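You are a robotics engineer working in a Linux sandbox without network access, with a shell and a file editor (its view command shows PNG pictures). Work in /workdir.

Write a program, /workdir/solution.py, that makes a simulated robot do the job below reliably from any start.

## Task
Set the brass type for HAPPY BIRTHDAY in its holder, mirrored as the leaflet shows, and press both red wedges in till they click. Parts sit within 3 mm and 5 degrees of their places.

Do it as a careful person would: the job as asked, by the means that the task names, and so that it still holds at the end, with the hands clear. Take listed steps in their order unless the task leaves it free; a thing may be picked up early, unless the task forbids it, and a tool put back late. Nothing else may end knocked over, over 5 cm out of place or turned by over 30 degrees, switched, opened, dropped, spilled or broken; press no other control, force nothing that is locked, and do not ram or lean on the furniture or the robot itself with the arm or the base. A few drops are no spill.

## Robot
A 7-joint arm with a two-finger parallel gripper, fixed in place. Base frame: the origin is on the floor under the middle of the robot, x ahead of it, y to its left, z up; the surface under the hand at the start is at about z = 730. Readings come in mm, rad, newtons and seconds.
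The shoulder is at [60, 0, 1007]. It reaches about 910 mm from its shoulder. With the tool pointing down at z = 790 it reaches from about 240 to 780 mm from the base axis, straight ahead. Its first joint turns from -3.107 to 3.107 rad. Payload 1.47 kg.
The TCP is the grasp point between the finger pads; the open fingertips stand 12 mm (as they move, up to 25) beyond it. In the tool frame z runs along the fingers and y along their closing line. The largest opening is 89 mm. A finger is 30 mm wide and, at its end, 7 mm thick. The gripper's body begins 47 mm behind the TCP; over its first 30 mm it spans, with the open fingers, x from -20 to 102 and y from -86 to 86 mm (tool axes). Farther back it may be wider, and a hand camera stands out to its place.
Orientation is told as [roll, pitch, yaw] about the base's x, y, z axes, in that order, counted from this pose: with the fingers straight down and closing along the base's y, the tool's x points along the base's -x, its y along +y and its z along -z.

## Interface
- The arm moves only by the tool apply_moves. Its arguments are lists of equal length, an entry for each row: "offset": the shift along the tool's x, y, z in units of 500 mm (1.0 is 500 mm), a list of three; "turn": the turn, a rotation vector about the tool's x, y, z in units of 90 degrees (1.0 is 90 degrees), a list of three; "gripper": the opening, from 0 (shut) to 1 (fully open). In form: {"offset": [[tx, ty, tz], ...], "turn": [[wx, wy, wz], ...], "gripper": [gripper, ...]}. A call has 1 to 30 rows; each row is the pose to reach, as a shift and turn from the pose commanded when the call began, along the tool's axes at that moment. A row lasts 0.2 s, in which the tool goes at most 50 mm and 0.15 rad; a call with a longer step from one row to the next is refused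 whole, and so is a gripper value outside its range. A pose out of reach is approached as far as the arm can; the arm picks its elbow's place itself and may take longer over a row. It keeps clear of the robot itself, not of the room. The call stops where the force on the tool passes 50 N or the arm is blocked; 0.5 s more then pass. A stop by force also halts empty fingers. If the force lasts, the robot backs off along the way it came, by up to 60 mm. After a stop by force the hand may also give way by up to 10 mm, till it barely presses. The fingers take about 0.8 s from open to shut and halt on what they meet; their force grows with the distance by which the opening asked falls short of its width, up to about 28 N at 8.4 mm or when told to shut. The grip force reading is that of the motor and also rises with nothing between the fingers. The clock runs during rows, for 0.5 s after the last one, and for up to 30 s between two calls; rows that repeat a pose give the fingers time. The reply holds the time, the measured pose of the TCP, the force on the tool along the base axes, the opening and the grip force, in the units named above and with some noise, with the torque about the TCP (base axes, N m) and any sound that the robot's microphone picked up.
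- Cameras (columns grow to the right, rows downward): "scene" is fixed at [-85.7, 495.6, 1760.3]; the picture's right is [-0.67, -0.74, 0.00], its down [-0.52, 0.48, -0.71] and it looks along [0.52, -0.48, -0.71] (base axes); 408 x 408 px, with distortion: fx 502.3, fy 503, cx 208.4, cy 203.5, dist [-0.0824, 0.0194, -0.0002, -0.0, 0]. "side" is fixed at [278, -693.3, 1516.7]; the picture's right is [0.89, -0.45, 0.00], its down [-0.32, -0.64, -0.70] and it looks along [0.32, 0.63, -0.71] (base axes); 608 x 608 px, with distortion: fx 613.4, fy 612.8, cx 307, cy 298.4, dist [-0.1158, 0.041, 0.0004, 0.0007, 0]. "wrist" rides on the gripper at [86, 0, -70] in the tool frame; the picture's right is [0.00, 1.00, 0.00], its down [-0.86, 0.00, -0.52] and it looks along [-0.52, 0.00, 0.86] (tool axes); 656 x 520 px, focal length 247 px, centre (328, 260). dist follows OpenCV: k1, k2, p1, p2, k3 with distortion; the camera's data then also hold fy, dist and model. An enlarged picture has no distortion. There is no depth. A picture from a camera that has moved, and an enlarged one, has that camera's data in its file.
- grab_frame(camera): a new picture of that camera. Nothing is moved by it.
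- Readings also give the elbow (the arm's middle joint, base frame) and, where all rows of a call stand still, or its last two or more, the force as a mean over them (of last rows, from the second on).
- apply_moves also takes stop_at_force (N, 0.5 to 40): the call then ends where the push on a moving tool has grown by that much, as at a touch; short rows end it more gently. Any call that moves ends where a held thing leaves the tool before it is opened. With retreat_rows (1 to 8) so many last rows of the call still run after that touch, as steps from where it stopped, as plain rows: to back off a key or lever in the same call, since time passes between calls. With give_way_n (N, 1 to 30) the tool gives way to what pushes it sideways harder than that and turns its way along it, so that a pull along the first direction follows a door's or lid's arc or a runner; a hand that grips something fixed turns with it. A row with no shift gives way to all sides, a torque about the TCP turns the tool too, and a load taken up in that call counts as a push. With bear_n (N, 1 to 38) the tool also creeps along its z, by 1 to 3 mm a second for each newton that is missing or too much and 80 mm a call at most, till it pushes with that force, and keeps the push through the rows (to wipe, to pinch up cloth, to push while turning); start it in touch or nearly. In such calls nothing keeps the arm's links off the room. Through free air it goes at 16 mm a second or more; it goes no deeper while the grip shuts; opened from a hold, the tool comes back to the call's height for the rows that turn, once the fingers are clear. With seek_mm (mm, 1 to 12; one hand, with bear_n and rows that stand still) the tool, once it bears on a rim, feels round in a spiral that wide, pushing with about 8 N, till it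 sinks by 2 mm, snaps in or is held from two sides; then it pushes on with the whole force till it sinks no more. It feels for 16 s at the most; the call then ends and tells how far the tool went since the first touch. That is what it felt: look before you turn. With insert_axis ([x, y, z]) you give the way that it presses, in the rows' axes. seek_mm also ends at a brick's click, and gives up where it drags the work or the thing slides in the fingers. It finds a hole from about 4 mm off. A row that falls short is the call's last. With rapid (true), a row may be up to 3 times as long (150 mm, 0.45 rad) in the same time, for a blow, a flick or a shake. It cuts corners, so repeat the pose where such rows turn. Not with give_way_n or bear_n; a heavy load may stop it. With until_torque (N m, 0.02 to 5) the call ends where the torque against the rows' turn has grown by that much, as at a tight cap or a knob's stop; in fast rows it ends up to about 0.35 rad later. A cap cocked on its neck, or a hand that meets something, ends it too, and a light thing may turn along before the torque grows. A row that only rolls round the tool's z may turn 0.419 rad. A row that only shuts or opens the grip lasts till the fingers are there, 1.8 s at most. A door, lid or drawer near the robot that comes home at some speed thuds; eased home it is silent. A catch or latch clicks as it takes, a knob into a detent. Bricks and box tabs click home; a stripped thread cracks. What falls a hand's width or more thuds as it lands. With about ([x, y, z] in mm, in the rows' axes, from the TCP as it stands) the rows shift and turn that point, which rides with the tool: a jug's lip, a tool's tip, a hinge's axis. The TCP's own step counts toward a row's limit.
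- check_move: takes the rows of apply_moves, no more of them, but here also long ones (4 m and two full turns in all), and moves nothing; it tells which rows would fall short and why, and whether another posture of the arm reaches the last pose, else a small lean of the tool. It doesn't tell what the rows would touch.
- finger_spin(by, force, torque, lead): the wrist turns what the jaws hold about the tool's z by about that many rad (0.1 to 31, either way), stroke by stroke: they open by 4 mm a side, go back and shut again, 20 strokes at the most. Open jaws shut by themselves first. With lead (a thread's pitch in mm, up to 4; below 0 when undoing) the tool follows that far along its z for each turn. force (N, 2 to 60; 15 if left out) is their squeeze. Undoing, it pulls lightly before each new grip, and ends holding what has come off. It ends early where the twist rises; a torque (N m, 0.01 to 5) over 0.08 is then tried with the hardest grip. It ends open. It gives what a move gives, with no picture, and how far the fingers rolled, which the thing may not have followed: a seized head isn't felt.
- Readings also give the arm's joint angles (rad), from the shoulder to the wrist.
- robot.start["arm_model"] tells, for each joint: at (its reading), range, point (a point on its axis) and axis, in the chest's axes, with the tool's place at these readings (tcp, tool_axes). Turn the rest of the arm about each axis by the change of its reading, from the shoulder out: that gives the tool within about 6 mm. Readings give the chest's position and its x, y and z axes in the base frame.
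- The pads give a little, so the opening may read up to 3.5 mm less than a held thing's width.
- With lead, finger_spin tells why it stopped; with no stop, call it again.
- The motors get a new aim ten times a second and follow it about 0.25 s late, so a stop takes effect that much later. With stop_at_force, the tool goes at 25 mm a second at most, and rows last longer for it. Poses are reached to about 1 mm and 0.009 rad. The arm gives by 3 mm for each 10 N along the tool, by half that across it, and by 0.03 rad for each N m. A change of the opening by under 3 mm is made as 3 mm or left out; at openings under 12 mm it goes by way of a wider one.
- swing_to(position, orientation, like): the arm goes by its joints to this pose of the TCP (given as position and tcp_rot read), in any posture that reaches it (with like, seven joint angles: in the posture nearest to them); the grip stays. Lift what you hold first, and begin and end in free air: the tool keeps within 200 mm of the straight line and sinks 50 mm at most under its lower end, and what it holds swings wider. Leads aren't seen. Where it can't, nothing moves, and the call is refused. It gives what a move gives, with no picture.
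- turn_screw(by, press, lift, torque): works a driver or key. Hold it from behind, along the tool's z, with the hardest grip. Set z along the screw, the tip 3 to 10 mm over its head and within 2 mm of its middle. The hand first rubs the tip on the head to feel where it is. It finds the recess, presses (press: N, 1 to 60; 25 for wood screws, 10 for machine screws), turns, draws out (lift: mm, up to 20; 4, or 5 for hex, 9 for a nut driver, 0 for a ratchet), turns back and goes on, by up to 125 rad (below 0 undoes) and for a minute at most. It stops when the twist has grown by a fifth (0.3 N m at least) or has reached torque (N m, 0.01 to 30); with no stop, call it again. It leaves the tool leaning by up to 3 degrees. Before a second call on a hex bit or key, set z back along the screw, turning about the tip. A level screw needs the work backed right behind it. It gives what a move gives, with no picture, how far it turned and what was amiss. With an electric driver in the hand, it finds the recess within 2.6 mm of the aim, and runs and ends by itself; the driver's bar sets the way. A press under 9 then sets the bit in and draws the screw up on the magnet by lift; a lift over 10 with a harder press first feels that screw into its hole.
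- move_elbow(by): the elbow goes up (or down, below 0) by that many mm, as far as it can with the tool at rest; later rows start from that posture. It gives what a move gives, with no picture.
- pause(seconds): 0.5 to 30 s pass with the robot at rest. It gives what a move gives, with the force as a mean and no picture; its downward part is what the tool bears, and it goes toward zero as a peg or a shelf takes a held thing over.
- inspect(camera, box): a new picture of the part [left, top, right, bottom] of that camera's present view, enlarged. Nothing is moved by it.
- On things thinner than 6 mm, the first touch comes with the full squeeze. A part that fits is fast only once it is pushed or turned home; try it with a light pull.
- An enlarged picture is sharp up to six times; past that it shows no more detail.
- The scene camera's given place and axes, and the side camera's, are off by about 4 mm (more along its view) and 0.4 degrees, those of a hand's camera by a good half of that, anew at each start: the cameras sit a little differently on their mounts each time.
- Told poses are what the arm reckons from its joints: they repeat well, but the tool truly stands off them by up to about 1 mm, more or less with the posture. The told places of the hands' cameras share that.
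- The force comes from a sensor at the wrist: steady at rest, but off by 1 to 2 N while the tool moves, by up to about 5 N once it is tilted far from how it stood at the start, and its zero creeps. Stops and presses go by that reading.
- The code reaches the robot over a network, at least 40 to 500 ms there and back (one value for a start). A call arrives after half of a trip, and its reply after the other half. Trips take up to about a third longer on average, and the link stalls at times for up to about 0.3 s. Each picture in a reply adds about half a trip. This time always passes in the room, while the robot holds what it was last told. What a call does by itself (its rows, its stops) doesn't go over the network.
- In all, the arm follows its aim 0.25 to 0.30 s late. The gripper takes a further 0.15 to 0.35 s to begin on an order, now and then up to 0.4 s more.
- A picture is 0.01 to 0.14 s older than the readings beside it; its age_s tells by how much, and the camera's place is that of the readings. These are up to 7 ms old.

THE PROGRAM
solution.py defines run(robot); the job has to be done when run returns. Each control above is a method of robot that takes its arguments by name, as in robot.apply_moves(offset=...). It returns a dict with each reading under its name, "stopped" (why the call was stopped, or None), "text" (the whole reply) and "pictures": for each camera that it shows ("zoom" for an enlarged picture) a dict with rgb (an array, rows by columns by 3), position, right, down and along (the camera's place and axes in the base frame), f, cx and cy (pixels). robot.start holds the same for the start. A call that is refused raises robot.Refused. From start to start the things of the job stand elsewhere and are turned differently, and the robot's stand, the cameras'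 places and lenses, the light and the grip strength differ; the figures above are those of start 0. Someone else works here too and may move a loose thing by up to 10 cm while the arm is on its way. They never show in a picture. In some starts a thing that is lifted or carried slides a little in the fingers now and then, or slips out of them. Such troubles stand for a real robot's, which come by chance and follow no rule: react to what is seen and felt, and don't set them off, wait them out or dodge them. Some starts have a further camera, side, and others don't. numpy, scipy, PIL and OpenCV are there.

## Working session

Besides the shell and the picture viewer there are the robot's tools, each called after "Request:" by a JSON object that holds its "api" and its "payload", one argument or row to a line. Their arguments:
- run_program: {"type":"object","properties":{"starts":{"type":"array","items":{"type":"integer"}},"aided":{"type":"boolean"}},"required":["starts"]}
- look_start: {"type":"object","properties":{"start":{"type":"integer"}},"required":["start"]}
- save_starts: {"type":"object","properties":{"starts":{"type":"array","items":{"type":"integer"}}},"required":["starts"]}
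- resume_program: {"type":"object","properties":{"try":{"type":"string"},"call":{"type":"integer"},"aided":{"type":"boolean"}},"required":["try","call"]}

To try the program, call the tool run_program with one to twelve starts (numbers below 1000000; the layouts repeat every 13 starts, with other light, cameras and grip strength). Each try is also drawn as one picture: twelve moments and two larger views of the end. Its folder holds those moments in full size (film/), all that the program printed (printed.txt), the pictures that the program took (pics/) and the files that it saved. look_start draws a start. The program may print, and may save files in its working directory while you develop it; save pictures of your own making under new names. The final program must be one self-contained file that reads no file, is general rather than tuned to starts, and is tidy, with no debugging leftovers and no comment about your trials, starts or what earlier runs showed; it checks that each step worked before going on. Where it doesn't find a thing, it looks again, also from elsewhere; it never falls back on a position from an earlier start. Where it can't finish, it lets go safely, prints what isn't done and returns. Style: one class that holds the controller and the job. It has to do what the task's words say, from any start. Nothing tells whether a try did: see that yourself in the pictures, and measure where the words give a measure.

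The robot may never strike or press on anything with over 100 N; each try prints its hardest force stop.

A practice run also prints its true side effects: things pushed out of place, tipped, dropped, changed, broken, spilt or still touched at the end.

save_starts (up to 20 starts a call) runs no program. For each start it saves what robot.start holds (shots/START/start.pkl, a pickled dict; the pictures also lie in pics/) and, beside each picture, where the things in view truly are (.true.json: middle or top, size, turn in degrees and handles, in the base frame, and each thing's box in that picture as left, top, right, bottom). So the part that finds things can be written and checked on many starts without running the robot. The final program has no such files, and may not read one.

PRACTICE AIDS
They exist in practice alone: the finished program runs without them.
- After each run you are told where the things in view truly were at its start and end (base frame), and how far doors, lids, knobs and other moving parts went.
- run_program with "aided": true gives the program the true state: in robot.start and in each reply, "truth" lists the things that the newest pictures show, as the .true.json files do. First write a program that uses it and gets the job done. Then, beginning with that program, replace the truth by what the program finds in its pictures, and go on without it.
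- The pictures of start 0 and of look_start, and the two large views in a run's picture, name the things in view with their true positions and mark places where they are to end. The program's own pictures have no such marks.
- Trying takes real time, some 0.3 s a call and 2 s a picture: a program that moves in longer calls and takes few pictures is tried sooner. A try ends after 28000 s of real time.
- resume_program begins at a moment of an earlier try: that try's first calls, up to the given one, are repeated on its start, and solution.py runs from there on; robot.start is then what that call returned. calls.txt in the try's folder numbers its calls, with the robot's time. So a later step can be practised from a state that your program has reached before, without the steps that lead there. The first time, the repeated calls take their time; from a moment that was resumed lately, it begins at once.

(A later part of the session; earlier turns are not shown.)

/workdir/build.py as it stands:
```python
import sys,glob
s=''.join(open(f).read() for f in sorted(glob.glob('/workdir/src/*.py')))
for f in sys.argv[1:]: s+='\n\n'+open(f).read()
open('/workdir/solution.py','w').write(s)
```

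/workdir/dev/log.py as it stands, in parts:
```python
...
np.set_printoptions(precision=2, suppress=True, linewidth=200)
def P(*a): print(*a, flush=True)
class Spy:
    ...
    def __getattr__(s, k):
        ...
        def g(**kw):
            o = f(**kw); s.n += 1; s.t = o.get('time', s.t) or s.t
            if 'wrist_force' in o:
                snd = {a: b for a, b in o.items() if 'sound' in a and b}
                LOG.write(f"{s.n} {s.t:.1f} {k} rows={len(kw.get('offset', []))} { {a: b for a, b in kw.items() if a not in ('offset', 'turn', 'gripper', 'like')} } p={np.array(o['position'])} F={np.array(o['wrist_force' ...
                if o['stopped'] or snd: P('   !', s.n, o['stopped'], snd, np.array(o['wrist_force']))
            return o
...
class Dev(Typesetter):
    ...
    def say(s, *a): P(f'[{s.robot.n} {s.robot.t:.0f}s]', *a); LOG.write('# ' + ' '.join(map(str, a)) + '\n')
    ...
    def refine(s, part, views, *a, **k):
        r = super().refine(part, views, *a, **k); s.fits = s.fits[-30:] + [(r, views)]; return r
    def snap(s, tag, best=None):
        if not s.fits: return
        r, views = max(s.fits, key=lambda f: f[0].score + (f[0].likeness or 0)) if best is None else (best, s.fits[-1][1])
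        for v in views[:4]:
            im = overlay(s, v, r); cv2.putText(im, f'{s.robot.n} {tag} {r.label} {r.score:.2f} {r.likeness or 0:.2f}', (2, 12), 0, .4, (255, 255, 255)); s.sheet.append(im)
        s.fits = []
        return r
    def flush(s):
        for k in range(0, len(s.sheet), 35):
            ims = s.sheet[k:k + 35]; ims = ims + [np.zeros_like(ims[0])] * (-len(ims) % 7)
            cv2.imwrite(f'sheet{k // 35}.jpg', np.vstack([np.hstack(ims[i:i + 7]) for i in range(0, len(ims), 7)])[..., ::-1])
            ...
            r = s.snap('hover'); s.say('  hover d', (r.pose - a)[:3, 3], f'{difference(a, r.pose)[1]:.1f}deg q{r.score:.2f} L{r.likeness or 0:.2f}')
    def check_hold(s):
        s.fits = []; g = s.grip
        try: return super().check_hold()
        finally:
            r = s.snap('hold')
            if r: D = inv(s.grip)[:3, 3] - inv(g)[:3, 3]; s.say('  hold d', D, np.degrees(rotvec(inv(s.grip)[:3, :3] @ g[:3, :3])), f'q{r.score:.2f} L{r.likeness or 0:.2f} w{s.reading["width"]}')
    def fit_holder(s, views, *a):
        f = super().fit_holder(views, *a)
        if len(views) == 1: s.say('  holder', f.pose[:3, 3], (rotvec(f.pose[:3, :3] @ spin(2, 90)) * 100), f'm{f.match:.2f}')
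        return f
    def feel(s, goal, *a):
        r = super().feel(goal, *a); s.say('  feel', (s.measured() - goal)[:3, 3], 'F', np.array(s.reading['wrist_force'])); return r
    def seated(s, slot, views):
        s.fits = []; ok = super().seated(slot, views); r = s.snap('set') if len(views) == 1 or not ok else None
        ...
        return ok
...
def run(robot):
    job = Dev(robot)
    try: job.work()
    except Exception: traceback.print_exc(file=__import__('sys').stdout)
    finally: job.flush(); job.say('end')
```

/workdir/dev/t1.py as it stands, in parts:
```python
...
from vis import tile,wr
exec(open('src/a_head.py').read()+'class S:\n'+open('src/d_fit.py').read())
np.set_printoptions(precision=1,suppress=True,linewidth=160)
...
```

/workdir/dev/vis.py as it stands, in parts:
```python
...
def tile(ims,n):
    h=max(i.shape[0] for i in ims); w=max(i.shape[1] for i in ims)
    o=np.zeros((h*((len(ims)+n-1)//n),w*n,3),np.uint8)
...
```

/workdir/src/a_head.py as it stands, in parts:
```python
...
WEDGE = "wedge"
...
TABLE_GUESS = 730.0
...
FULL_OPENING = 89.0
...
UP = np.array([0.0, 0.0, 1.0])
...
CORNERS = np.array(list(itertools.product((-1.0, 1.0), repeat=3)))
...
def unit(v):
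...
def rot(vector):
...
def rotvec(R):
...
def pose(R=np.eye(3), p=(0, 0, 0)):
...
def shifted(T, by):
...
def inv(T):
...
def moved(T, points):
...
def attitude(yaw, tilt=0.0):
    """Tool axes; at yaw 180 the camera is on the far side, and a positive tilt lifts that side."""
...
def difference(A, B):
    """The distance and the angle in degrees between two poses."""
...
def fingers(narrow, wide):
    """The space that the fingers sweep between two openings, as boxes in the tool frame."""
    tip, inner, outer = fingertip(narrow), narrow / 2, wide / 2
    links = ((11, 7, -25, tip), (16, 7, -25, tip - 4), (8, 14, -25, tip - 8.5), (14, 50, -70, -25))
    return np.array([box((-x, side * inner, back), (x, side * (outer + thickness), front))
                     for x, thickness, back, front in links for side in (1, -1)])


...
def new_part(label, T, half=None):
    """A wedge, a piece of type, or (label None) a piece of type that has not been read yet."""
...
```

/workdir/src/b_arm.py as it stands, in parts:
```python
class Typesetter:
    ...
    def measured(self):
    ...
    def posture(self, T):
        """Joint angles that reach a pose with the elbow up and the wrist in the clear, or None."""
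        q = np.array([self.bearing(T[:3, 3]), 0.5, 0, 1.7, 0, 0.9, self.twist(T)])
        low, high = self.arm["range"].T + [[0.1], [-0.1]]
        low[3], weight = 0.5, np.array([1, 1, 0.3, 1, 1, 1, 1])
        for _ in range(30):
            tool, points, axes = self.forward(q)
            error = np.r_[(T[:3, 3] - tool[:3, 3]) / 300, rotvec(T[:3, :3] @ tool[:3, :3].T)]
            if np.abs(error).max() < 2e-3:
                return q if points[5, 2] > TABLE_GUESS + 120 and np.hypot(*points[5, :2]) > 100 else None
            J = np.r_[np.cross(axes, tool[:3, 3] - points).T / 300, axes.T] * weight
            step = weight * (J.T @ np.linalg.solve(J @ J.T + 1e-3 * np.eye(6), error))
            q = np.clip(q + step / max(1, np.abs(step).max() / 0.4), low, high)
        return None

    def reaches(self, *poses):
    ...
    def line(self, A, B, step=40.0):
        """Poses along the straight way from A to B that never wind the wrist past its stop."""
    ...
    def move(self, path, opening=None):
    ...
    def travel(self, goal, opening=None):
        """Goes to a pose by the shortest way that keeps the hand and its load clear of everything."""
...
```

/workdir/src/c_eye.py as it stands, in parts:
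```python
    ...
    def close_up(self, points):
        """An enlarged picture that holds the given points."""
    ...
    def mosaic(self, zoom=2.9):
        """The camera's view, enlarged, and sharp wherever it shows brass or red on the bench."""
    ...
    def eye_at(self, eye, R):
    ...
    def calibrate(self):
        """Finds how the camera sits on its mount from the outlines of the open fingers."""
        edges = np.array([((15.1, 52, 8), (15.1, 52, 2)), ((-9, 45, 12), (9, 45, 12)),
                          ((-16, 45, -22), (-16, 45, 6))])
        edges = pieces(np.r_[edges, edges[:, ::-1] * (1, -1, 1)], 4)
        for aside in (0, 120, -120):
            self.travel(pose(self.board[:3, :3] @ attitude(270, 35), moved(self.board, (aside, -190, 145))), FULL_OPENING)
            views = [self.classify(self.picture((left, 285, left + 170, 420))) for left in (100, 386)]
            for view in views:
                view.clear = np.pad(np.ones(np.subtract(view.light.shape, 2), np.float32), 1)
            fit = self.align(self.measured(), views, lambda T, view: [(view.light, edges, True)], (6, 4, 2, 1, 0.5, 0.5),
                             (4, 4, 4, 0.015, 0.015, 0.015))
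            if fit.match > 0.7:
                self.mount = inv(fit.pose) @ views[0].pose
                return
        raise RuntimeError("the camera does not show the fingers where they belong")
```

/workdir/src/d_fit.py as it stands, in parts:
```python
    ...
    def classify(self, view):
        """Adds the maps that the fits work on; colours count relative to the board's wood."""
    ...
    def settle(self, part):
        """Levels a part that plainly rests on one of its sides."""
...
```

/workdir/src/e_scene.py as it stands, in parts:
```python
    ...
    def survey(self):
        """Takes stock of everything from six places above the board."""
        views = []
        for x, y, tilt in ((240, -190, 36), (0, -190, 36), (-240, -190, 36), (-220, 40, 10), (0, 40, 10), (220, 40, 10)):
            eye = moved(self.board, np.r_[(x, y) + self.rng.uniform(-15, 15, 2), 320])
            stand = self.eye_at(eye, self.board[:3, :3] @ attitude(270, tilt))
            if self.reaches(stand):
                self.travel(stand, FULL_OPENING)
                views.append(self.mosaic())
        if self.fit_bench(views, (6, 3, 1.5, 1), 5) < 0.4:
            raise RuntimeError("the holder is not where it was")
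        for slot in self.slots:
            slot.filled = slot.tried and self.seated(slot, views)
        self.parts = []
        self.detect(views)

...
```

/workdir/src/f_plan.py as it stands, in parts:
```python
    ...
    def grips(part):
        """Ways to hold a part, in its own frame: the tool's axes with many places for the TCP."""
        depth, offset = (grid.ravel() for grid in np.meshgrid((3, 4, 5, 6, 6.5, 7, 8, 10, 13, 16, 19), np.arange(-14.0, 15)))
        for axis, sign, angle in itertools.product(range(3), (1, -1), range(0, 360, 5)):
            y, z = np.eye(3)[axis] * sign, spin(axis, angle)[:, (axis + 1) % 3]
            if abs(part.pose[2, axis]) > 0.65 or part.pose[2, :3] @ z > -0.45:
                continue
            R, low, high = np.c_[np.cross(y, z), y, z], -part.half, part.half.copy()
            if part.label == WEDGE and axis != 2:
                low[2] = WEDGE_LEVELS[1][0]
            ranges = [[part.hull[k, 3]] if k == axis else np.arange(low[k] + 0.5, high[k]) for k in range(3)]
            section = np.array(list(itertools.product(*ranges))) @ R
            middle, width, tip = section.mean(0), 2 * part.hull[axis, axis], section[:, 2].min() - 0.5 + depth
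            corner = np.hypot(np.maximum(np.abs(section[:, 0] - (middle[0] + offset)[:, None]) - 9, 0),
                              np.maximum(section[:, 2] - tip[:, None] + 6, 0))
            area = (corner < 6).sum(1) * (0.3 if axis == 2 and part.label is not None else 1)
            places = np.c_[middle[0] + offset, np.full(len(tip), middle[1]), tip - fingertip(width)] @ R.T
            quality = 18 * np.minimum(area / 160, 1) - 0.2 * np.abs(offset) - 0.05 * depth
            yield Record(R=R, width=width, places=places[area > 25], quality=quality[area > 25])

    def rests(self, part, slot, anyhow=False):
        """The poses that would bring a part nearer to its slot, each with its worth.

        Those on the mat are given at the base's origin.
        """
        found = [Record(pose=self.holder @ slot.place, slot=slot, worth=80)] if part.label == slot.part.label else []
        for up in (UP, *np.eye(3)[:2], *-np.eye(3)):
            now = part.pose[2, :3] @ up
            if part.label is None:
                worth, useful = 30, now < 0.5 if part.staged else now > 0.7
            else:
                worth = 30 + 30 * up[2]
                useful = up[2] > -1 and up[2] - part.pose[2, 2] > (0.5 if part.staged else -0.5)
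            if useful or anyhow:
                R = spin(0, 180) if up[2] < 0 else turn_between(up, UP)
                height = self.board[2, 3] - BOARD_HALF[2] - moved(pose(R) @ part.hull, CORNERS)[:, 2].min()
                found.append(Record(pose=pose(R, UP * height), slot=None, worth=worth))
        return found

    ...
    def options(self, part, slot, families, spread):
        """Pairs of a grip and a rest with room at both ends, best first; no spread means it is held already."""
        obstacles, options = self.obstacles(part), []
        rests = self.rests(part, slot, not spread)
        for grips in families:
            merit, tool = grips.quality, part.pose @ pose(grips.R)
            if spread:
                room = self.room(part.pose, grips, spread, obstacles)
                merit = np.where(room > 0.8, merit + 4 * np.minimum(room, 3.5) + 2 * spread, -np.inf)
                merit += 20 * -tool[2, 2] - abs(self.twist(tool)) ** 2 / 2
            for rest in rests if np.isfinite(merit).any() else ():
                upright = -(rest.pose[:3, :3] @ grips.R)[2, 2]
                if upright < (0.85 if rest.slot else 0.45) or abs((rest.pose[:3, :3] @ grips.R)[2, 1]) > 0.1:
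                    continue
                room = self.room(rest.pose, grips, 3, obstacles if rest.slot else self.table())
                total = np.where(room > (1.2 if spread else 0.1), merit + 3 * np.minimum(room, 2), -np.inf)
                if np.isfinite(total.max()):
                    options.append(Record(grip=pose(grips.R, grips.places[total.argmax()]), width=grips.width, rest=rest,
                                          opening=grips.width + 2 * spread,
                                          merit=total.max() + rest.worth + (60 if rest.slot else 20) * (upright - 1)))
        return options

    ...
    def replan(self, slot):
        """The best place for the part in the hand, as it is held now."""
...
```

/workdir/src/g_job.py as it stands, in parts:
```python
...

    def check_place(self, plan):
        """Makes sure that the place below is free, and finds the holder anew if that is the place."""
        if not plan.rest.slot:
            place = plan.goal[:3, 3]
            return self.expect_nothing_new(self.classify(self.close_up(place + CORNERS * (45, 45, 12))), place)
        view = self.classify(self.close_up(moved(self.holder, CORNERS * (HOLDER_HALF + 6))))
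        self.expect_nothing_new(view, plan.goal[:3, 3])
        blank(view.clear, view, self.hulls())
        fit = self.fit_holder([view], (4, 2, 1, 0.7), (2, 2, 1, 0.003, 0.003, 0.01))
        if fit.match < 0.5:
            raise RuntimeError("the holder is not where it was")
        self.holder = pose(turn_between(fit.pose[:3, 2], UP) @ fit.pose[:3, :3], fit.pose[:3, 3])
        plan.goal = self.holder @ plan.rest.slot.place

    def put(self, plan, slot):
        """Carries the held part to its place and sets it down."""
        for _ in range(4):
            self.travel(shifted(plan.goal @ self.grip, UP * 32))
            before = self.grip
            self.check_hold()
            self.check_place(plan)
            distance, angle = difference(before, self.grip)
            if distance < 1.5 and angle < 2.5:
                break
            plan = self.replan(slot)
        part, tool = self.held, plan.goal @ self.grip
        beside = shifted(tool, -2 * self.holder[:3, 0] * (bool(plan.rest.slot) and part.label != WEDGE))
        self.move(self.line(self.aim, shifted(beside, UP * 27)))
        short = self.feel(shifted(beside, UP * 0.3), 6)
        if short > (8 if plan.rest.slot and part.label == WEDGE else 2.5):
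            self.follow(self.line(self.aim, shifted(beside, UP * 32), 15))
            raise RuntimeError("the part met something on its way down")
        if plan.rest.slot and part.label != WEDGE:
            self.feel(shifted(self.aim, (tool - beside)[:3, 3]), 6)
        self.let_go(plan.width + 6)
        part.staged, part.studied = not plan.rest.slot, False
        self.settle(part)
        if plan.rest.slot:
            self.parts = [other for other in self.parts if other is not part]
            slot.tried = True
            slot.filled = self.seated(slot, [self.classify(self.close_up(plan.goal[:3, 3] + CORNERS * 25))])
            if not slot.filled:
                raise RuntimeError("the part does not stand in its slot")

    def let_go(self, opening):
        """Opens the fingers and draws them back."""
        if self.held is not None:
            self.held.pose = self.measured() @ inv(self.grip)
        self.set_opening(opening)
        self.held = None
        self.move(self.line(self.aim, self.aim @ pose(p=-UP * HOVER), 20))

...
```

Request:
{"api": "run_program", "payload": {
  "starts": [9]
}}

```text
start 9: the program ran to its end; ended at 45 s after 45 calls; force stops 0; side effects: none; picture: runs/017_start9/film.png
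truly, at the start (base frame, mm): star type middle [718.0, -208.0, 751.0], turned 46.0 degrees; letter h type middle [628.0, 327.0, 751.0], turned 171.0 degrees; letter a type middle [561.0, -268.0, 751.0], turned -41.0 degrees; letter p type middle [678.0, -90.0, 751.0], turned 25.0 degrees; letter p type middle [498.0, 124.0, 751.0], turned 48.0 degrees; letter y type middle [620.0, 371.0, 751.0], turned -1.0 degrees; star type middle [510.0, -201.0, 751.0], turned 50.0 degrees; letter b type middle [569.0, 206.0, 751.0], turned 178.0 degrees; letter i type middle [660.0, -166.0, 751.0], turned -25.0 degrees; letter r type middle [510.0, -98.0, 751.0], turned 11.0 degrees; letter t type middle [732.0, 213.0, 751.0], turned -26.0 degrees; letter h type middle [509.0, 58.0, 751.0], turned -57.0 degrees; letter d type middle [739.0, 271.0, 751.0], turned -173.0 degrees; letter a type middle [713.0, -136.0, 751.0], turned -146.0 degrees; letter y type middle [585.0, -142.0, 751.0], turned 0.0 degrees; locking wedge middle [657.0, 160.0, 746.0], turned -93.0 degrees
truly, at the end (base frame, mm): star type middle [718.0, -208.0, 751.0], turned 46.0 degrees; letter h type middle [628.0, 327.0, 751.0], turned 171.0 degrees; letter a type middle [561.0, -268.0, 751.0], turned -41.0 degrees; letter p type middle [678.0, -90.0, 751.0], turned 25.0 degrees; letter p type middle [498.0, 124.0, 751.0], turned 48.0 degrees; letter y type middle [620.0, 371.0, 751.0], turned -1.0 degrees; star type middle [510.0, -201.0, 751.0], turned 50.0 degrees; letter b type middle [569.0, 206.0, 751.0], turned 178.0 degrees; letter i type middle [660.0, -166.0, 751.0], turned -25.0 degrees; letter r type middle [510.0, -98.0, 751.0], turned 11.0 degrees; letter t type middle [732.0, 213.0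, 751.0], turned -26.0 degrees; letter h type middle [509.0, 58.0, 751.0], turned -57.0 degrees; letter d type middle [739.0, 271.0, 751.0], turned -173.0 degrees; letter a type middle [713.0, -136.0, 751.0], turned -146.0 degrees; letter y type middle [585.0, -142.0, 751.0], turned 0.0 degrees; locking wedge middle [657.0, 160.0, 746.0], turned -93.0 degrees
5 420 None every row is in reach
970 55 380 None would fall short: row 1 (row 1: joint 4 at its end (1 is at the shoulder); short by 8.0 mm and 0.017 rad; anot
970 55 340 None would fall short: row 1 (row 1: joint 4 at its end (1 is at the shoulder); short by 48.0 mm and 0.14 rad; anot
{'stopped': None, 'would fall short': 'row 1 (row 1: joint 4 at its end (1 is at the shoulder); short by 48.0 mm and 0.14 rad; another posture of the arm reaches the last pose)', 'pictures': {}}
0 25 time: 15.4
position: [450.1, 250.6, 755.1]
tcp_rot: [0.002, -0.002, -3.14]
wrist_force: [-0.1, 0.0, 0.2]
ft_torque: [-0.01, -0.01, 0.02]
width: 24.5
grasp_force: 0.0
joint angles: [0.222, 0.384, 0.335, 2.262, -0.246, 0.531, 0.747]
elbow: [208.0, 50.9, 1260.0]
joints allow a turn about the tool's z of: [3.142, -4.363]
chest position: [-0.1, 0.1, 1006.9]
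chest axes: [[1.0, 0.0, 0.0], [0.0, 1.0, 0.0]
[450.1, 250.6, 755.2] [0.1, 0.2, 0.2] 24.5
45 25 time: 23.9
position: [449.6, 249.4, 758.4]
tcp_rot: [-0.002, 0.791, -3.142]
wrist_force: [0.8, 1.0, 1.3]
ft_torque: [-0.12, 0.18, -0.1]
width: 24.5
grasp_force: 0.0
joint angles: [0.686, 0.312, 0.0, 2.45, -2.08, 0.541, 2.67]
elbow: [168.0, 89.1, 1270.1]
joints allow a turn about the tool's z of: [0.349, -6.283]
chest position: [-0.1, 0.1, 1006.9]
chest axes: [[1.0, 0.0, 0.0], [0.0, 1.0, 0.0], [0.0
[449.6, 249.4, 758.4] [1.1, 1.2, 1.5] 24.5
-35 25 time: 33.6
position: [450.9, 250.0, 759.2]
tcp_rot: [-0.005, -0.616, -3.14]
wrist_force: [-1.0, 0.1, 0.0]
ft_torque: [-0.06, -0.06, 0.04]
width: 24.5
grasp_force: 0.1
joint angles: [0.159, 0.745, 0.349, 1.665, 0.044, 1.318, 0.464]
elbow: [289.0, 54.9, 1189.0]
joints allow a turn about the tool's z of: [2.967, -4.189]
chest position: [-0.1, 0.1, 1006.9]
chest axes: [[1.0, 0.0, 0.0], [0.0, 1.0, 0.0]
[450.3, 249.2, 759.3] [-0.6, 0.3, -0.9] 24.5
0 0 time: 42.5
position: [449.2, 250.2, 754.3]
tcp_rot: [0.005, -0.002, 3.136]
wrist_force: [0.0, -0.3, 0.4]
ft_torque: [0.03, 0.0, 0.01]
width: 0.0
grasp_force: 22.6
joint angles: [0.283, 0.377, 0.278, 2.265, -0.211, 0.525, 0.73]
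elbow: [205.1, 57.1, 1261.0]
joints allow a turn about the tool's z of: [3.142, -4.363]
chest position: [-0.1, 0.1, 1006.9]
chest axes: [[1.0, 0.0, 0.0], [0.0, 1.0, 0.0], [0
[449.2, 250.2, 754.3] [-0.2, -0.2, 0.2] 0.0
['stopped', 'text', 'time', 'position', 'tcp_rot', 'wrist_force', 'ft_torque', 'width', 'grasp_force', 'joint angles', 'elbow', "joints allow a turn about the tool's z of", 'chest position', 'chest axes', 'pictures']
```

```bash
cd /workdir; head -24 runs/017_start9/printed.txt | cut -c1-150; tail -22 runs/017_start9/calls.txt | cut -c1-200
```

```text
800 35 460 (array([ 0.12,  2.93, -0.51]), array([256.,   0., 958.])) every row is in reach
800 35 420 (array([ 0.04,  3.06, -0.57]), array([216.,   0., 959.])) every row is in reach
800 35 380 None every row is in reach
800 35 340 None every row is in reach
800 55 460 (array([ 0.56,  2.94, -1.31]), array([214.,   0., 879.])) every row is in reach
800 55 420 (array([ 0.61,  3.03, -1.46]), array([174.,   0., 879.])) every row is in reach
800 55 380 None every row is in reach
800 55 340 None would fall short: row 1 (row 1: the arm would meet the robot's body; short by 65.0 mm and 0.105 rad; no clear 
880 35 460 (array([-0.3 ,  2.94, -0.11]), array([ 256.,    0., 1039.])) every row is in reach
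880 35 420 None every row is in reach
880 35 380 None every row is in reach
880 35 340 None would fall short: row 1 (row 1: joint 4 at its end (1 is at the shoulder); short by 18.0 mm and 0.017 rad; ano
880 55 460 None every row is in reach
880 55 420 None every row is in reach
880 55 380 None would fall short: row 1 (row 1: the arm would meet the robot's body; short by 3.0 mm and 0.0 rad; another post
880 55 340 None would fall short: row 1 (row 1: joint 4 at its end (1 is at the shoulder); short by 71.0 mm and 0.14 rad; no c
970 35 460 (array([-0.6 ,  2.83,  0.3 ]), array([ 256.,    0., 1129.])) every row is in reach
970 35 420 (array([-0.8 ,  2.94,  0.39]), array([ 216.,    0., 1129.])) every row is in reach
970 35 380 (array([-1.05,  3.04,  0.54]), array([ 176.,    0., 1129.])) every row is in reach
970 35 340 None every row is in reach
970 55 460 None every row is in reach
970 55 420 None every row is in reach
970 55 380 None would fall short: row 1 (row 1: joint 4 at its end (1 is at the shoulder); short by 8.0 mm and 0.017 rad; anot
970 55 340 None would fall short: row 1 (row 1: joint 4 at its end (1 is at the shoulder); short by 48.0 mm and 0.14 rad; anot
24 8.2 s check_move
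25 8.4 s check_move
26 11.4 s apply_moves
27 12.6 s apply_moves
28 15.4 s apply_moves
29 16.6 s pause
30 17.8 s apply_moves
31 20.5 s apply_moves
32 21.7 s apply_moves
33 23.9 s apply_moves
34 25.1 s pause
35 26.2 s apply_moves
36 30.4 s apply_moves
37 31.6 s apply_moves
38 33.6 s apply_moves
39 34.8 s pause
40 35.9 s apply_moves
41 38.3 s apply_moves
42 39.5 s apply_moves
43 42.5 s apply_moves
44 43.7 s pause
45 44.9 s apply_moves
```

```bash
cd /workdir; python - <<'E'
import re
def sub(f,a,b):
    s=open(f).read(); assert a in s,(f,a); open(f,'w').write(s.replace(a,b))
sub('src/a_head.py',"((11, 7, -25, tip), (16, 7, -25, tip - 4), (8, 14","((15.2, 7, -25, tip), (8, 14")
sub('src/b_arm.py',"low[3], weight = 0.5, np.array([1, 1, 0.3, 1, 1, 1, 1])","low[[3, 5]], weight = (0.5, 0.15), np.array([1, 1, 0.2, 1, 1, 1, 1])")
sub('src/b_arm.py',"return q if points[5, 2] > TABLE_GUESS + 120 and np.hypot(*points[5, :2]) > 100 else None","return q if points[5, 2] > TABLE_GUESS + 120 and abs(q[2]) < 0.6 else None")
sub('src/c_eye.py',"attitude(270, 35), moved(self.board, (aside, -190, 145))","attitude(270, 14), moved(self.board, (aside, -120, 135))")
sub('src/e_scene.py','''((240, -190, 36), (0, -190, 36), (-240, -190, 36), (-220, 40, 10), (0, 40, 10), (220, 40, 10)):''','''((240, -170, 30), (0, -170, 30), (-240, -170, 30), (-220, 40, 14), (0, 40, 14), (220, 40, 14)):''')
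sub('src/e_scene.py','''            stand = self.eye_at(eye, self.board[:3, :3] @ attitude(270, tilt))
            if self.reaches(stand):
                self.travel(stand, FULL_OPENING)
                views.append(self.mosaic())
''','''            for change in (0, -10, 10, -20):
                stand = self.eye_at(eye, self.board[:3, :3] @ attitude(270, tilt + change))
                if self.reaches(stand):
                    self.travel(stand, FULL_OPENING)
                    views.append(self.mosaic())
                    break
''')
sub('src/f_plan.py','''            corner = np.hypot(np.maximum(np.abs(section[:, 0] - (middle[0] + offset)[:, None]) - 9, 0),
                              np.maximum(section[:, 2] - tip[:, None] + 6, 0))
            area = (corner < 6).sum(1) * (0.3''','''            covered = (np.abs(section[:, 0] - (middle[0] + offset)[:, None]) < 14.5) & (section[:, 2] < tip[:, None] - 0.25)
            area = covered.sum(1) * (0.3''')
E
python build.py dev/log.py
```

```text
(no output)
```

Request:
{"api": "run_program", "payload": {
  "starts": [9]
}}

```text
start 9: the program ran to its end; ended at 66 s after 61 calls; force stops 0; side effects: ty is still touched; picture: runs/018_start9/film.png
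truly, at the start (base frame, mm): star type middle [718.0, -208.0, 751.0], turned 46.0 degrees; letter h type middle [628.0, 327.0, 751.0], turned 171.0 degrees; letter a type middle [561.0, -268.0, 751.0], turned -41.0 degrees; letter p type middle [678.0, -90.0, 751.0], turned 25.0 degrees; letter p type middle [498.0, 124.0, 751.0], turned 48.0 degrees; letter y type middle [620.0, 371.0, 751.0], turned -1.0 degrees; star type middle [510.0, -201.0, 751.0], turned 50.0 degrees; letter b type middle [569.0, 206.0, 751.0], turned 178.0 degrees; letter i type middle [660.0, -166.0, 751.0], turned -25.0 degrees; letter r type middle [510.0, -98.0, 751.0], turned 11.0 degrees; letter t type middle [732.0, 213.0, 751.0], turned -26.0 degrees; letter h type middle [509.0, 58.0, 751.0], turned -57.0 degrees; letter d type middle [739.0, 271.0, 751.0], turned -173.0 degrees; letter a type middle [713.0, -136.0, 751.0], turned -146.0 degrees; letter y type middle [585.0, -142.0, 751.0], turned 0.0 degrees; locking wedge middle [657.0, 160.0, 746.0], turned -93.0 degrees
truly, at the end (base frame, mm): star type middle [610.0, -24.0, 791.0], turned 90.0 degrees; letter h type middle [628.0, 327.0, 751.0], turned 171.0 degrees; letter a type middle [561.0, -268.0, 751.0], turned -41.0 degrees; letter p type middle [678.0, -90.0, 751.0], turned 25.0 degrees; letter p type middle [498.0, 124.0, 751.0], turned 48.0 degrees; letter y type middle [620.0, 371.0, 751.0], turned -1.0 degrees; star type middle [510.0, -201.0, 751.0], turned 50.0 degrees; letter b type middle [569.0, 206.0, 751.0], turned 178.0 degrees; letter i type middle [660.0, -166.0, 751.0], turned -25.0 degrees; letter r type middle [510.0, -98.0, 751.0], turned 11.0 degrees; letter t type middle [732.0, 213.0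, 751.0], turned -26.0 degrees; letter h type middle [509.0, 58.0, 751.0], turned -57.0 degrees; letter d type middle [739.0, 271.0, 751.0], turned -173.0 degrees; letter a type middle [713.0, -136.0, 751.0], turned -146.0 degrees; letter y type middle [585.0, -142.0, 751.0], turned 0.0 degrees; locking wedge middle [657.0, 160.0, 746.0], turned -93.0 degrees
[3 4s]   holder [584.3   45.83 757.  ] [ 0.   -0.    0.28] m0.75
[6 7s] cal [ 86.52   1.34 -72.41] [-0.03  0.08  0.37]
[8 10s]   holder [584.87  43.81 757.  ] [-0.   -0.   -0.28] m0.40
[46 35s] survey 19 holder [584.89  44.65 757.31] -1.5691 board [620.19  44.57 734.81] leaf (array([781.15,  26.45, 730.31]), array([ 0.44, -0.  ,  0.9 ])) 33s .................
    w0.63 w0.67 *0.88 Y0.85 K0.91 D0.92 A0.88 P0.89 T0.92 R0.86 A0.92 H0.93 B0.87 E0.95 Y0.91 P0.91 I0.88 *0.92 H0.91
[46 35s] plan * [ 717.9 -207.8  749.6] up[-0. -0.  1.] q0.88 L0.96 -> SLOT merit 145 w27/35 tilt 0/0 tw 0.5/-0.1 g[ 0.  -2.  28.5] 0.4s
[48 49s]   hover d [ 0.17 -0.27 -0.29] 0.3deg q0.88 L0.92
[50 54s]   feel [-0.07 -0.03  0.1 ] F [ 0.  -0.1  0. ]
[54 59s]   hold d [-1.23 -0.04  1.65] [ 0.    2.08 -0.  ] q0.86 L0.79 w27.3
[55 59s]   holder [585.58  44.91 757.9 ] [-0.12  0.18  0.22] m0.92
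[57 61s]   hold d [-0.21 -0.    0.31] [0.   0.34 0.  ] q0.85 L0.74 w27.3
[58 61s]   holder [585.39  44.98 757.58] [-0.24  0.25  0.31] m0.91
   ! 60 stopped in row 3: the force on the tool changed by as much as was asked; the commanded pose now lies on the row's line, as far along as the tool got {} [-0.5  0.2 -0.6]
[60 65s]   feel [-0.67 -0.01  9.39] F [-0.5  0.2 -0.6]
[61 66s] TROUBLE RuntimeError('the part met something on its way down')
Traceback (most recent call last):
  File "solution.py", line 1272, in run
    try: job.work()
         ~~~~~~~~^^
  File "solution.py", line 1174, in work
    self.advance(slot)
    ~~~~~~~~~~~~^^^^^^
  File "solution.py", line 1268, in advance
    try: return super().advance(slot)
                ~~~~~~~~~~~~~~~^^^^^^
  File "solution.py", line 1166, in advance
    return self.put(plan, slot)
           ~~~~~~~~^^^^^^^^^^^^
  File "solution.py", line 1132, in put
    raise RuntimeError("the part met something on its way down")
RuntimeError: the part met something on its way down
[61 66s] end
```

```bash
cd /workdir; ls runs/018_start9 runs/018_start9/pics | tail -30; tail -22 runs/018_start9/moves.txt | cut -c1-220
```

```text
041_zoom.json
041_zoom.png
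042_zoom.json
042_zoom.png
043_zoom.json
043_zoom.png
044_zoom.json
044_zoom.png
045_zoom.json
045_zoom.png
047_wrist.json
047_wrist.png
048_zoom.json
048_zoom.png
050_zoom.json
050_zoom.png
051_zoom.json
051_zoom.png
052_zoom.json
052_zoom.png
055_zoom.json
055_zoom.png
062_zoom.json
062_zoom.png
063_zoom.json
063_zoom.png
066_zoom.json
066_zoom.png
067_zoom.json
067_zoom.png
#   * [ 510.2 -201.3  749.6] up[ 0. -0.  1.] q0.92 L0.98
#   H [509.   57.7 749.6] up[-0. -0.  1.] q0.91 L0.98
# plan * [ 717.9 -207.8  749.6] up[-0. -0.  1.] q0.88 L0.96 -> SLOT merit 145 w27/35 tilt 0/0 tw 0.5/-0.1 g[ 0.  -2.  28.5] 0.4s
47 49.2 apply_moves rows=9 {} p=[ 716.6 -206.3  833.1] F=[-0.3  0.1 -0.3] w=35.7 q=[-0.53  0.98  0.42  1.02 -0.37  1.22  0.61]  
#   hover d [ 0.17 -0.27 -0.29] 0.3deg q0.88 L0.92
49 50.8 apply_moves rows=2 {} p=[ 716.9 -206.7  818.4] F=[0.2 0.  0.1] w=35.7 q=[-0.53  0.99  0.41  1.03 -0.37  1.19  0.61]  
50 53.7 apply_moves rows=6 {'stop_at_force': 8.0} p=[ 716.6 -206.8  777.9] F=[ 0.  -0.1  0. ] w=35.7 q=[-0.54  1.05  0.43  1.05 -0.42  1.12  0.64]  
#   feel [-0.07 -0.03  0.1 ] F [ 0.  -0.1  0. ]
51 55.2 apply_moves rows=2 {} p=[ 716.6 -206.8  778. ] F=[0.2 0.  0.2] w=27.3 q=[-0.54  1.05  0.43  1.05 -0.42  1.12  0.64]  
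52 56.8 apply_moves rows=4 {} p=[ 716.7 -206.7  822.8] F=[ 0.1  0.  -1.2] w=27.3 q=[-0.54  0.99  0.44  1.02 -0.39  1.2   0.62]  
53 59.2 apply_moves rows=8 {} p=[605.3 -27.  816.3] F=[ 0.1 -0.2 -1.3] w=27.3 q=[-0.67  0.56  0.69  1.89 -0.47  0.86  0.27]  
#   hold d [-1.23 -0.04  1.65] [ 0.    2.08 -0.  ] q0.86 L0.79 w27.3
#   holder [585.58  44.91 757.9 ] [-0.12  0.18  0.22] m0.92
56 61.0 apply_moves rows=2 {} p=[607.5 -26.2 818.6] F=[-0.1  0.1 -1.1] w=27.3 q=[-0.66  0.58  0.69  1.85 -0.45  0.92  0.26]  
#   hold d [-0.21 -0.    0.31] [0.   0.34 0.  ] q0.85 L0.74 w27.3
#   holder [585.39  44.98 757.58] [-0.24  0.25  0.31] m0.91
59 62.9 apply_moves rows=2 {} p=[608.6 -24.3 813.2] F=[ 0.  -0.1 -1.2] w=27.3 q=[-0.64  0.6   0.69  1.83 -0.46  0.93  0.25]  
60 64.7 apply_moves rows=6 {'stop_at_force': 6} p=[607.8 -24.3 796. ] F=[-0.5  0.2 -0.6] w=27.3 q=[-0.62  0.62  0.66  1.84 -0.48  0.9   0.26] stopped in row 3: the force on the tool changed by as much as was asked; the c
#   feel [-0.67 -0.01  9.39] F [-0.5  0.2 -0.6]
61 65.8 apply_moves rows=2 {} p=[609.2 -24.4 818.6] F=[ 0.  -0.1 -1.5] w=27.3 q=[-0.63  0.58  0.68  1.83 -0.45  0.93  0.26]  
# TROUBLE RuntimeError('the part met something on its way down')
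# end
```

View /workdir/runs/018_start9/sheet0.jpg

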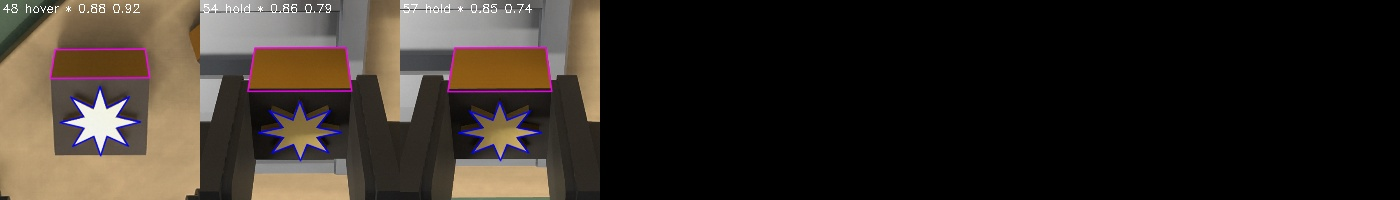

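```bash
cd /workdir; python - <<'E'
import cv2,numpy as np
ims=[cv2.imread(f'runs/018_start9/pics/{n}_zoom.png') for n in ('055','062','063')]
print([i.shape for i in ims])
import sys; sys.path.insert(0,'dev')
from vis import tile
cv2.imwrite('/tmp/o.png',tile(ims,3))
E
```

```text
[(520, 656, 3), (520, 656, 3), (520, 656, 3)]
```

View /tmp/o.png

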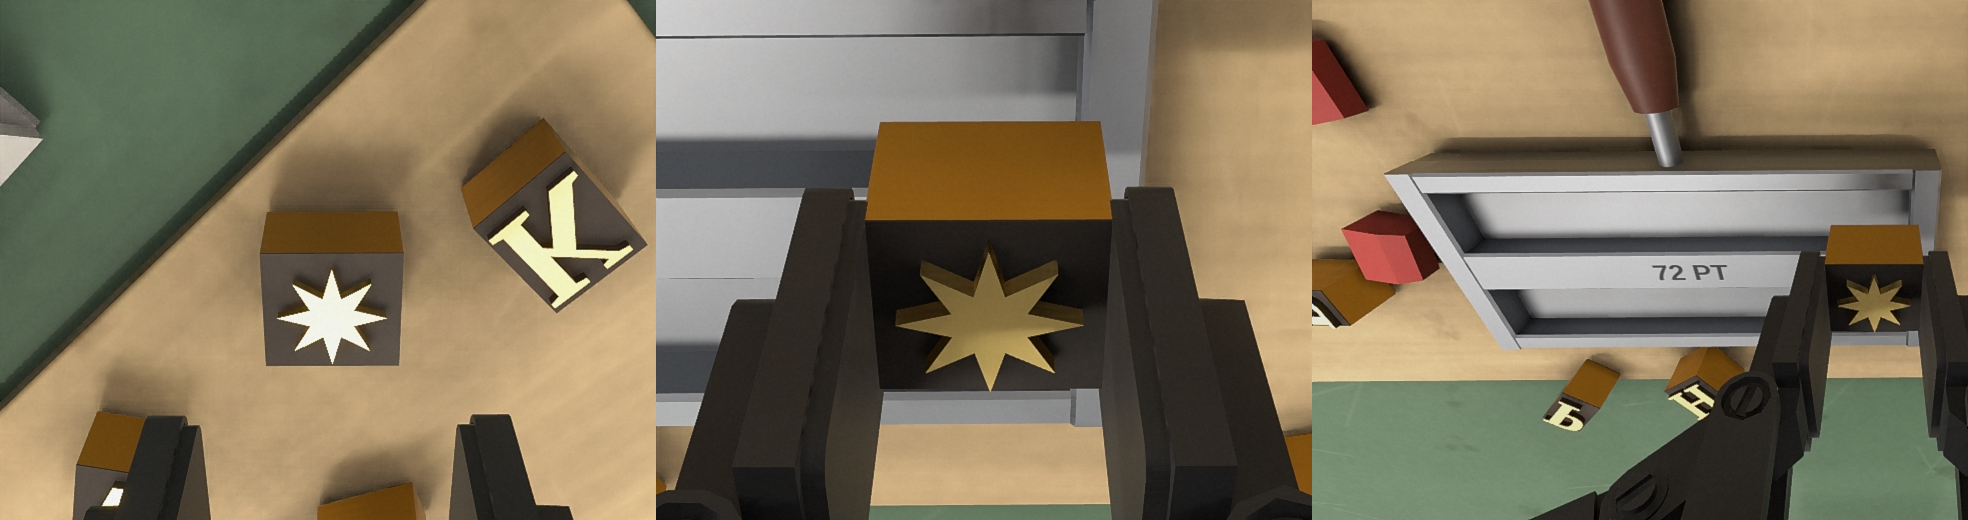

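```bash
cd /workdir; cat > sub.py <<'E'
def sub(f,a,b):
    s=open(f).read(); assert a in s,(f,a); open(f,'w').write(s.replace(a,b))
def between(f,a,b,new):
    s=open(f).read(); i=s.index(a); j=s.index(b,i+1) if b else len(s); open(f,'w').write(s[:i]+new+s[j:])
E
python - <<'E'
from sub import *
between('src/g_job.py','    def check_hold','    def check_place','''    def has_slid(self):
        """Tells by sight whether the part has moved in the fingers, and if so finds roughly how it sits."""
        part, tool = self.held, self.measured()
        if self.reading["width"] < 3:
            raise RuntimeError("the part slipped out of the fingers")
        part.pose = tool @ inv(self.grip)
        view = self.classify(self.close_up(part.pose[:3, 3] + CORNERS * 22))
        ray = unit(part.pose[:3, 3] - view.pose[:3, 3])
        axes = np.c_[np.cross(tool[:3, 1], ray), tool[:3, 1], ray]

        def fit(doubt, across=0, pitch=0):
            start = pose(rot(axes[:, 1] * pitch) @ part.pose[:3, :3], part.pose[:3, 3] + axes[:, 0] * across)
            return self.refine(new_part(part.label, start, part.half), [view], (3, 2, 1.2, 0.7, 0.7),
                               (2, 0.3, doubt, 0, 0.06, 0), axes)

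        found = fit(0)
        distance, angle = difference(found.pose, part.pose)
        if found.score > 0.5 and distance < 0.8 and angle < 3:
            return False
        found = max((fit(1, *guess) for guess in itertools.product((-6, -3, 0, 3, 6), (-0.5, -0.25, 0, 0.25, 0.5))),
                    key=lambda fitted: fitted.score)
        if found.score > 0.35:
            part.pose, self.grip = found.pose, inv(found.pose) @ tool
        return True

''')
between('src/g_job.py','    def put(','    def let_go','''    def put(self, plan, slot):
        """Carries the held part to its place and sets it down; one that has slid goes on the mat."""
        self.travel(shifted(plan.goal @ self.grip, UP * 32))
        if self.has_slid():
            plan = self.replan(slot)
            self.travel(shifted(plan.goal @ self.grip, UP * 32))
        self.check_place(plan)
        part, tool = self.held, plan.goal @ self.grip
        packing = 2 * self.holder[:3, 0] * (bool(plan.rest.slot) and part.label != WEDGE)
        self.move(self.line(self.aim, shifted(tool, UP * 27 - packing)))
        self.feel(shifted(tool, -UP * 2 - packing), 4)
        if (self.measured() - tool)[2, 3] > (8 if plan.rest.slot and part.label == WEDGE else 3):
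            self.follow(self.line(self.aim, shifted(tool, UP * 32 - packing), 15))
            raise RuntimeError("the part met something on its way down")
        if packing.any():
            self.feel(shifted(tool, UP * ((self.measured() - tool)[2, 3] + 0.3)), 6)
        self.let_go(plan.width + 6)
        part.staged, part.studied = not plan.rest.slot, False
        self.settle(part)
        if plan.rest.slot:
            self.parts = [other for other in self.parts if other is not part]
            slot.tried = True
            slot.filled = self.seated(slot, [self.classify(self.close_up(plan.goal[:3, 3] + CORNERS * 25))])
            if not slot.filled:
                raise RuntimeError("the part does not stand in its slot")

''')
sub('src/f_plan.py','if part.label == slot.part.label else []','if part.label == slot.part.label and not anyhow else []')
sub('src/f_plan.py','''                upright = -(rest.pose[:3, :3] @ grips.R)[2, 2]
                if upright < (0.85 if rest.slot else 0.45) or abs((rest.pose[:3, :3] @ grips.R)[2, 1]) > 0.1:
''','''                _, askew, upright = -(rest.pose[:3, :3] @ grips.R)[2]
                if upright < 0.45 or abs(askew) > 0.1 or rest.slot and (upright < 0.85 or abs(grips.R[1, 1]) < 0.9):
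''')
between('dev/log.py','    def check_hold','    def fit_holder','''    def has_slid(s):
        s.fits = []; g = s.grip; tool = s.measured(); res = None
        try: res = super().has_slid(); return res
        finally:
            f0 = s.fits and s.fits[0][0]; r = s.snap('hold')
            for r in ([f0, r] if res else [f0]) if r else []:
                G = inv(tool) @ r.pose; s.say('  hold', 'SLID' if res else '', G[:3, 3] - inv(g)[:3, 3], np.degrees(rotvec(G[:3, :3] @ g[:3, :3]))[1].round(1), f'q{r.score:.2f} L{r.likeness or 0:.2f} w{s.reading["width"]}')
    def follow(s, *a, **k):
        ok = super().follow(*a, **k); LOG.write(f'      err {(s.measured() - s.aim)[:3, 3]} {rotvec(s.measured()[:3, :3] @ s.aim[:3, :3].T) * 100}\\n'); return ok
''')
sub('dev/log.py',"P('   !', s.n, o['stopped'], snd, np.array(o['wrist_force']))","P('   !', s.n, str(o['stopped'])[:60], snd, np.array(o['wrist_force']))")
sub('dev/log.py',"if o['stopped'] or snd:","if o['stopped'] and 'as was asked' not in o['stopped'] or snd:")
sub('dev/log.py',"{o['stopped'] or ''}","{(o['stopped'] or '')[:90]}")
sub('dev/log.py',"def P(*a): print(*a, flush=True)","OUT = open('out.txt', 'w')\ndef P(*a): print(*a, flush=True, file=OUT)")
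sub('dev/log.py',"traceback.print_exc(file=__import__('sys').stdout)","traceback.print_exc(file=OUT); print(traceback.format_exc()[-300:])")
sub('dev/log.py',"finally: job.flush(); job.say('end')","finally: job.flush(); job.say('end'); print(''.join('#' if x.filled else '.' for x in job.slots))")
E
python build.py dev/log.py
```

```text
(no output)
```

Request:
{"api": "run_program", "payload": {
  "starts": [9]
}}

```text
start 9: the program ran to its end; ended at 65 s after 56 calls; force stops 0; side effects: ty is still touched; picture: runs/019_start9/film.png
truly, at the start (base frame, mm): star type middle [718.0, -208.0, 751.0], turned 46.0 degrees; letter h type middle [628.0, 327.0, 751.0], turned 171.0 degrees; letter a type middle [561.0, -268.0, 751.0], turned -41.0 degrees; letter p type middle [678.0, -90.0, 751.0], turned 25.0 degrees; letter p type middle [498.0, 124.0, 751.0], turned 48.0 degrees; letter y type middle [620.0, 371.0, 751.0], turned -1.0 degrees; star type middle [510.0, -201.0, 751.0], turned 50.0 degrees; letter b type middle [569.0, 206.0, 751.0], turned 178.0 degrees; letter i type middle [660.0, -166.0, 751.0], turned -25.0 degrees; letter r type middle [510.0, -98.0, 751.0], turned 11.0 degrees; letter t type middle [732.0, 213.0, 751.0], turned -26.0 degrees; letter h type middle [509.0, 58.0, 751.0], turned -57.0 degrees; letter d type middle [739.0, 271.0, 751.0], turned -173.0 degrees; letter a type middle [713.0, -136.0, 751.0], turned -146.0 degrees; letter y type middle [585.0, -142.0, 751.0], turned 0.0 degrees; locking wedge middle [657.0, 160.0, 746.0], turned -93.0 degrees
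truly, at the end (base frame, mm): star type middle [400.0, 1.0, 773.0], turned -40.0 degrees; letter h type middle [628.0, 327.0, 751.0], turned 171.0 degrees; letter a type middle [561.0, -268.0, 751.0], turned -41.0 degrees; letter p type middle [678.0, -90.0, 751.0], turned 25.0 degrees; letter p type middle [498.0, 124.0, 751.0], turned 48.0 degrees; letter y type middle [620.0, 371.0, 751.0], turned -1.0 degrees; star type middle [510.0, -201.0, 751.0], turned 50.0 degrees; letter b type middle [569.0, 206.0, 751.0], turned 178.0 degrees; letter i type middle [660.0, -166.0, 751.0], turned -25.0 degrees; letter r type middle [510.0, -98.0, 751.0], turned 11.0 degrees; letter t type middle [732.0, 213.0, 751.0], turned -26.0 degrees; letter h type middle [509.0, 58.0, 751.0], turned -57.0 degrees; letter d type middle [739.0, 271.0, 751.0], turned -173.0 degrees; letter a type middle [713.0, -136.0, 751.0], turned -146.0 degrees; letter y type middle [585.0, -142.0, 751.0], turned 0.0 degrees; locking wedge middle [657.0, 160.0, 746.0], turned -93.0 degrees
 + CORNERS * (45, 45, 12))), place)
           ~~~~~~~~~~~~~~~~~~~~~~~^^^^^^^^^^^^^^^^^^^^^^^^^^^^^^^^^^^^^^^^^^^^^^^^^^^^^^^^^^^^^^^^^^^^^
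  File "solution.py", line 893, in expect_nothing_new
    raise RuntimeError("something lies where nothing was")
RuntimeError: something lies where nothing was

.................
```

```bash
cd /workdir; d=$(ls -d runs/* | tail -1); cut -c1-170 $d/out.txt
```

```text
[3 4s]   holder [584.59  45.28 757.  ] [-0.   -0.    0.61] m0.54
[6 7s] cal [ 86.52   1.32 -72.42] [-0.04  0.09  0.35]
[8 10s]   holder [585.02  44.53 757.  ] [ 0.   -0.    0.48] m0.47
[46 35s] survey 19 holder [585.08  44.3  757.37] -1.569 board [620.13  44.34 734.87] leaf (array([781.68,  25.62, 730.37]), array([ 0.44, -0.  ,  0.9 ])) 33s ............
    w0.66 w0.64 Y0.84 *0.89 K0.91 A0.88 D0.91 P0.89 T0.92 R0.87 A0.93 Y0.91 B0.87 H0.93 I0.89 *0.91 E0.95 P0.91 H0.91
[46 35s] plan * [ 718.1 -208.3  749.7] up[ 0. -0.  1.] q0.89 L0.96 -> SLOT merit 145 w25/33 tilt 0/0 tw -1.1/1.5 g[-0.1  0.  29.6] 0.3s
[48 48s]   hover d [ 0.13  0.13 -0.14] 0.1deg q0.91 L0.95
[50 53s]   feel [-0.17 -0.62 -0.48] F [-0.3 -0.1  0. ]
[54 62s]   hold SLID [1.11 0.01 0.94] -1.2 q0.76 L0.78 w25.2
[54 62s]   hold SLID [ 0.45 -0.02  2.21] 0.2 q0.85 L0.85 w25.2
[56 65s] TROUBLE RuntimeError('something lies where nothing was')
Traceback (most recent call last):
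  File "solution.py", line 1277, in run
    try: job.work()
         ~~~~~~~~^^
  File "solution.py", line 1175, in work
    self.advance(slot)
    ~~~~~~~~~~~~^^^^^^
  File "solution.py", line 1273, in advance
    try: return super().advance(slot)
                ~~~~~~~~~~~~~~~^^^^^^
  File "solution.py", line 1167, in advance
    return self.put(plan, slot)
           ~~~~~~~~^^^^^^^^^^^^
  File "solution.py", line 1126, in put
    self.check_place(plan)
    ~~~~~~~~~~~~~~~~^^^^^^
  File "solution.py", line 1110, in check_place
    return self.expect_nothing_new(self.classify(self.close_up(place + CORNERS * (45, 45, 12))), place)
           ~~~~~~~~~~~~~~~~~~~~~~~^^^^^^^^^^^^^^^^^^^^^^^^^^^^^^^^^^^^^^^^^^^^^^^^^^^^^^^^^^^^^^^^^^^^^
  File "solution.py", line 893, in expect_nothing_new
    raise RuntimeError("something lies where nothing was")
RuntimeError: something lies where nothing was
[56 65s] end
```

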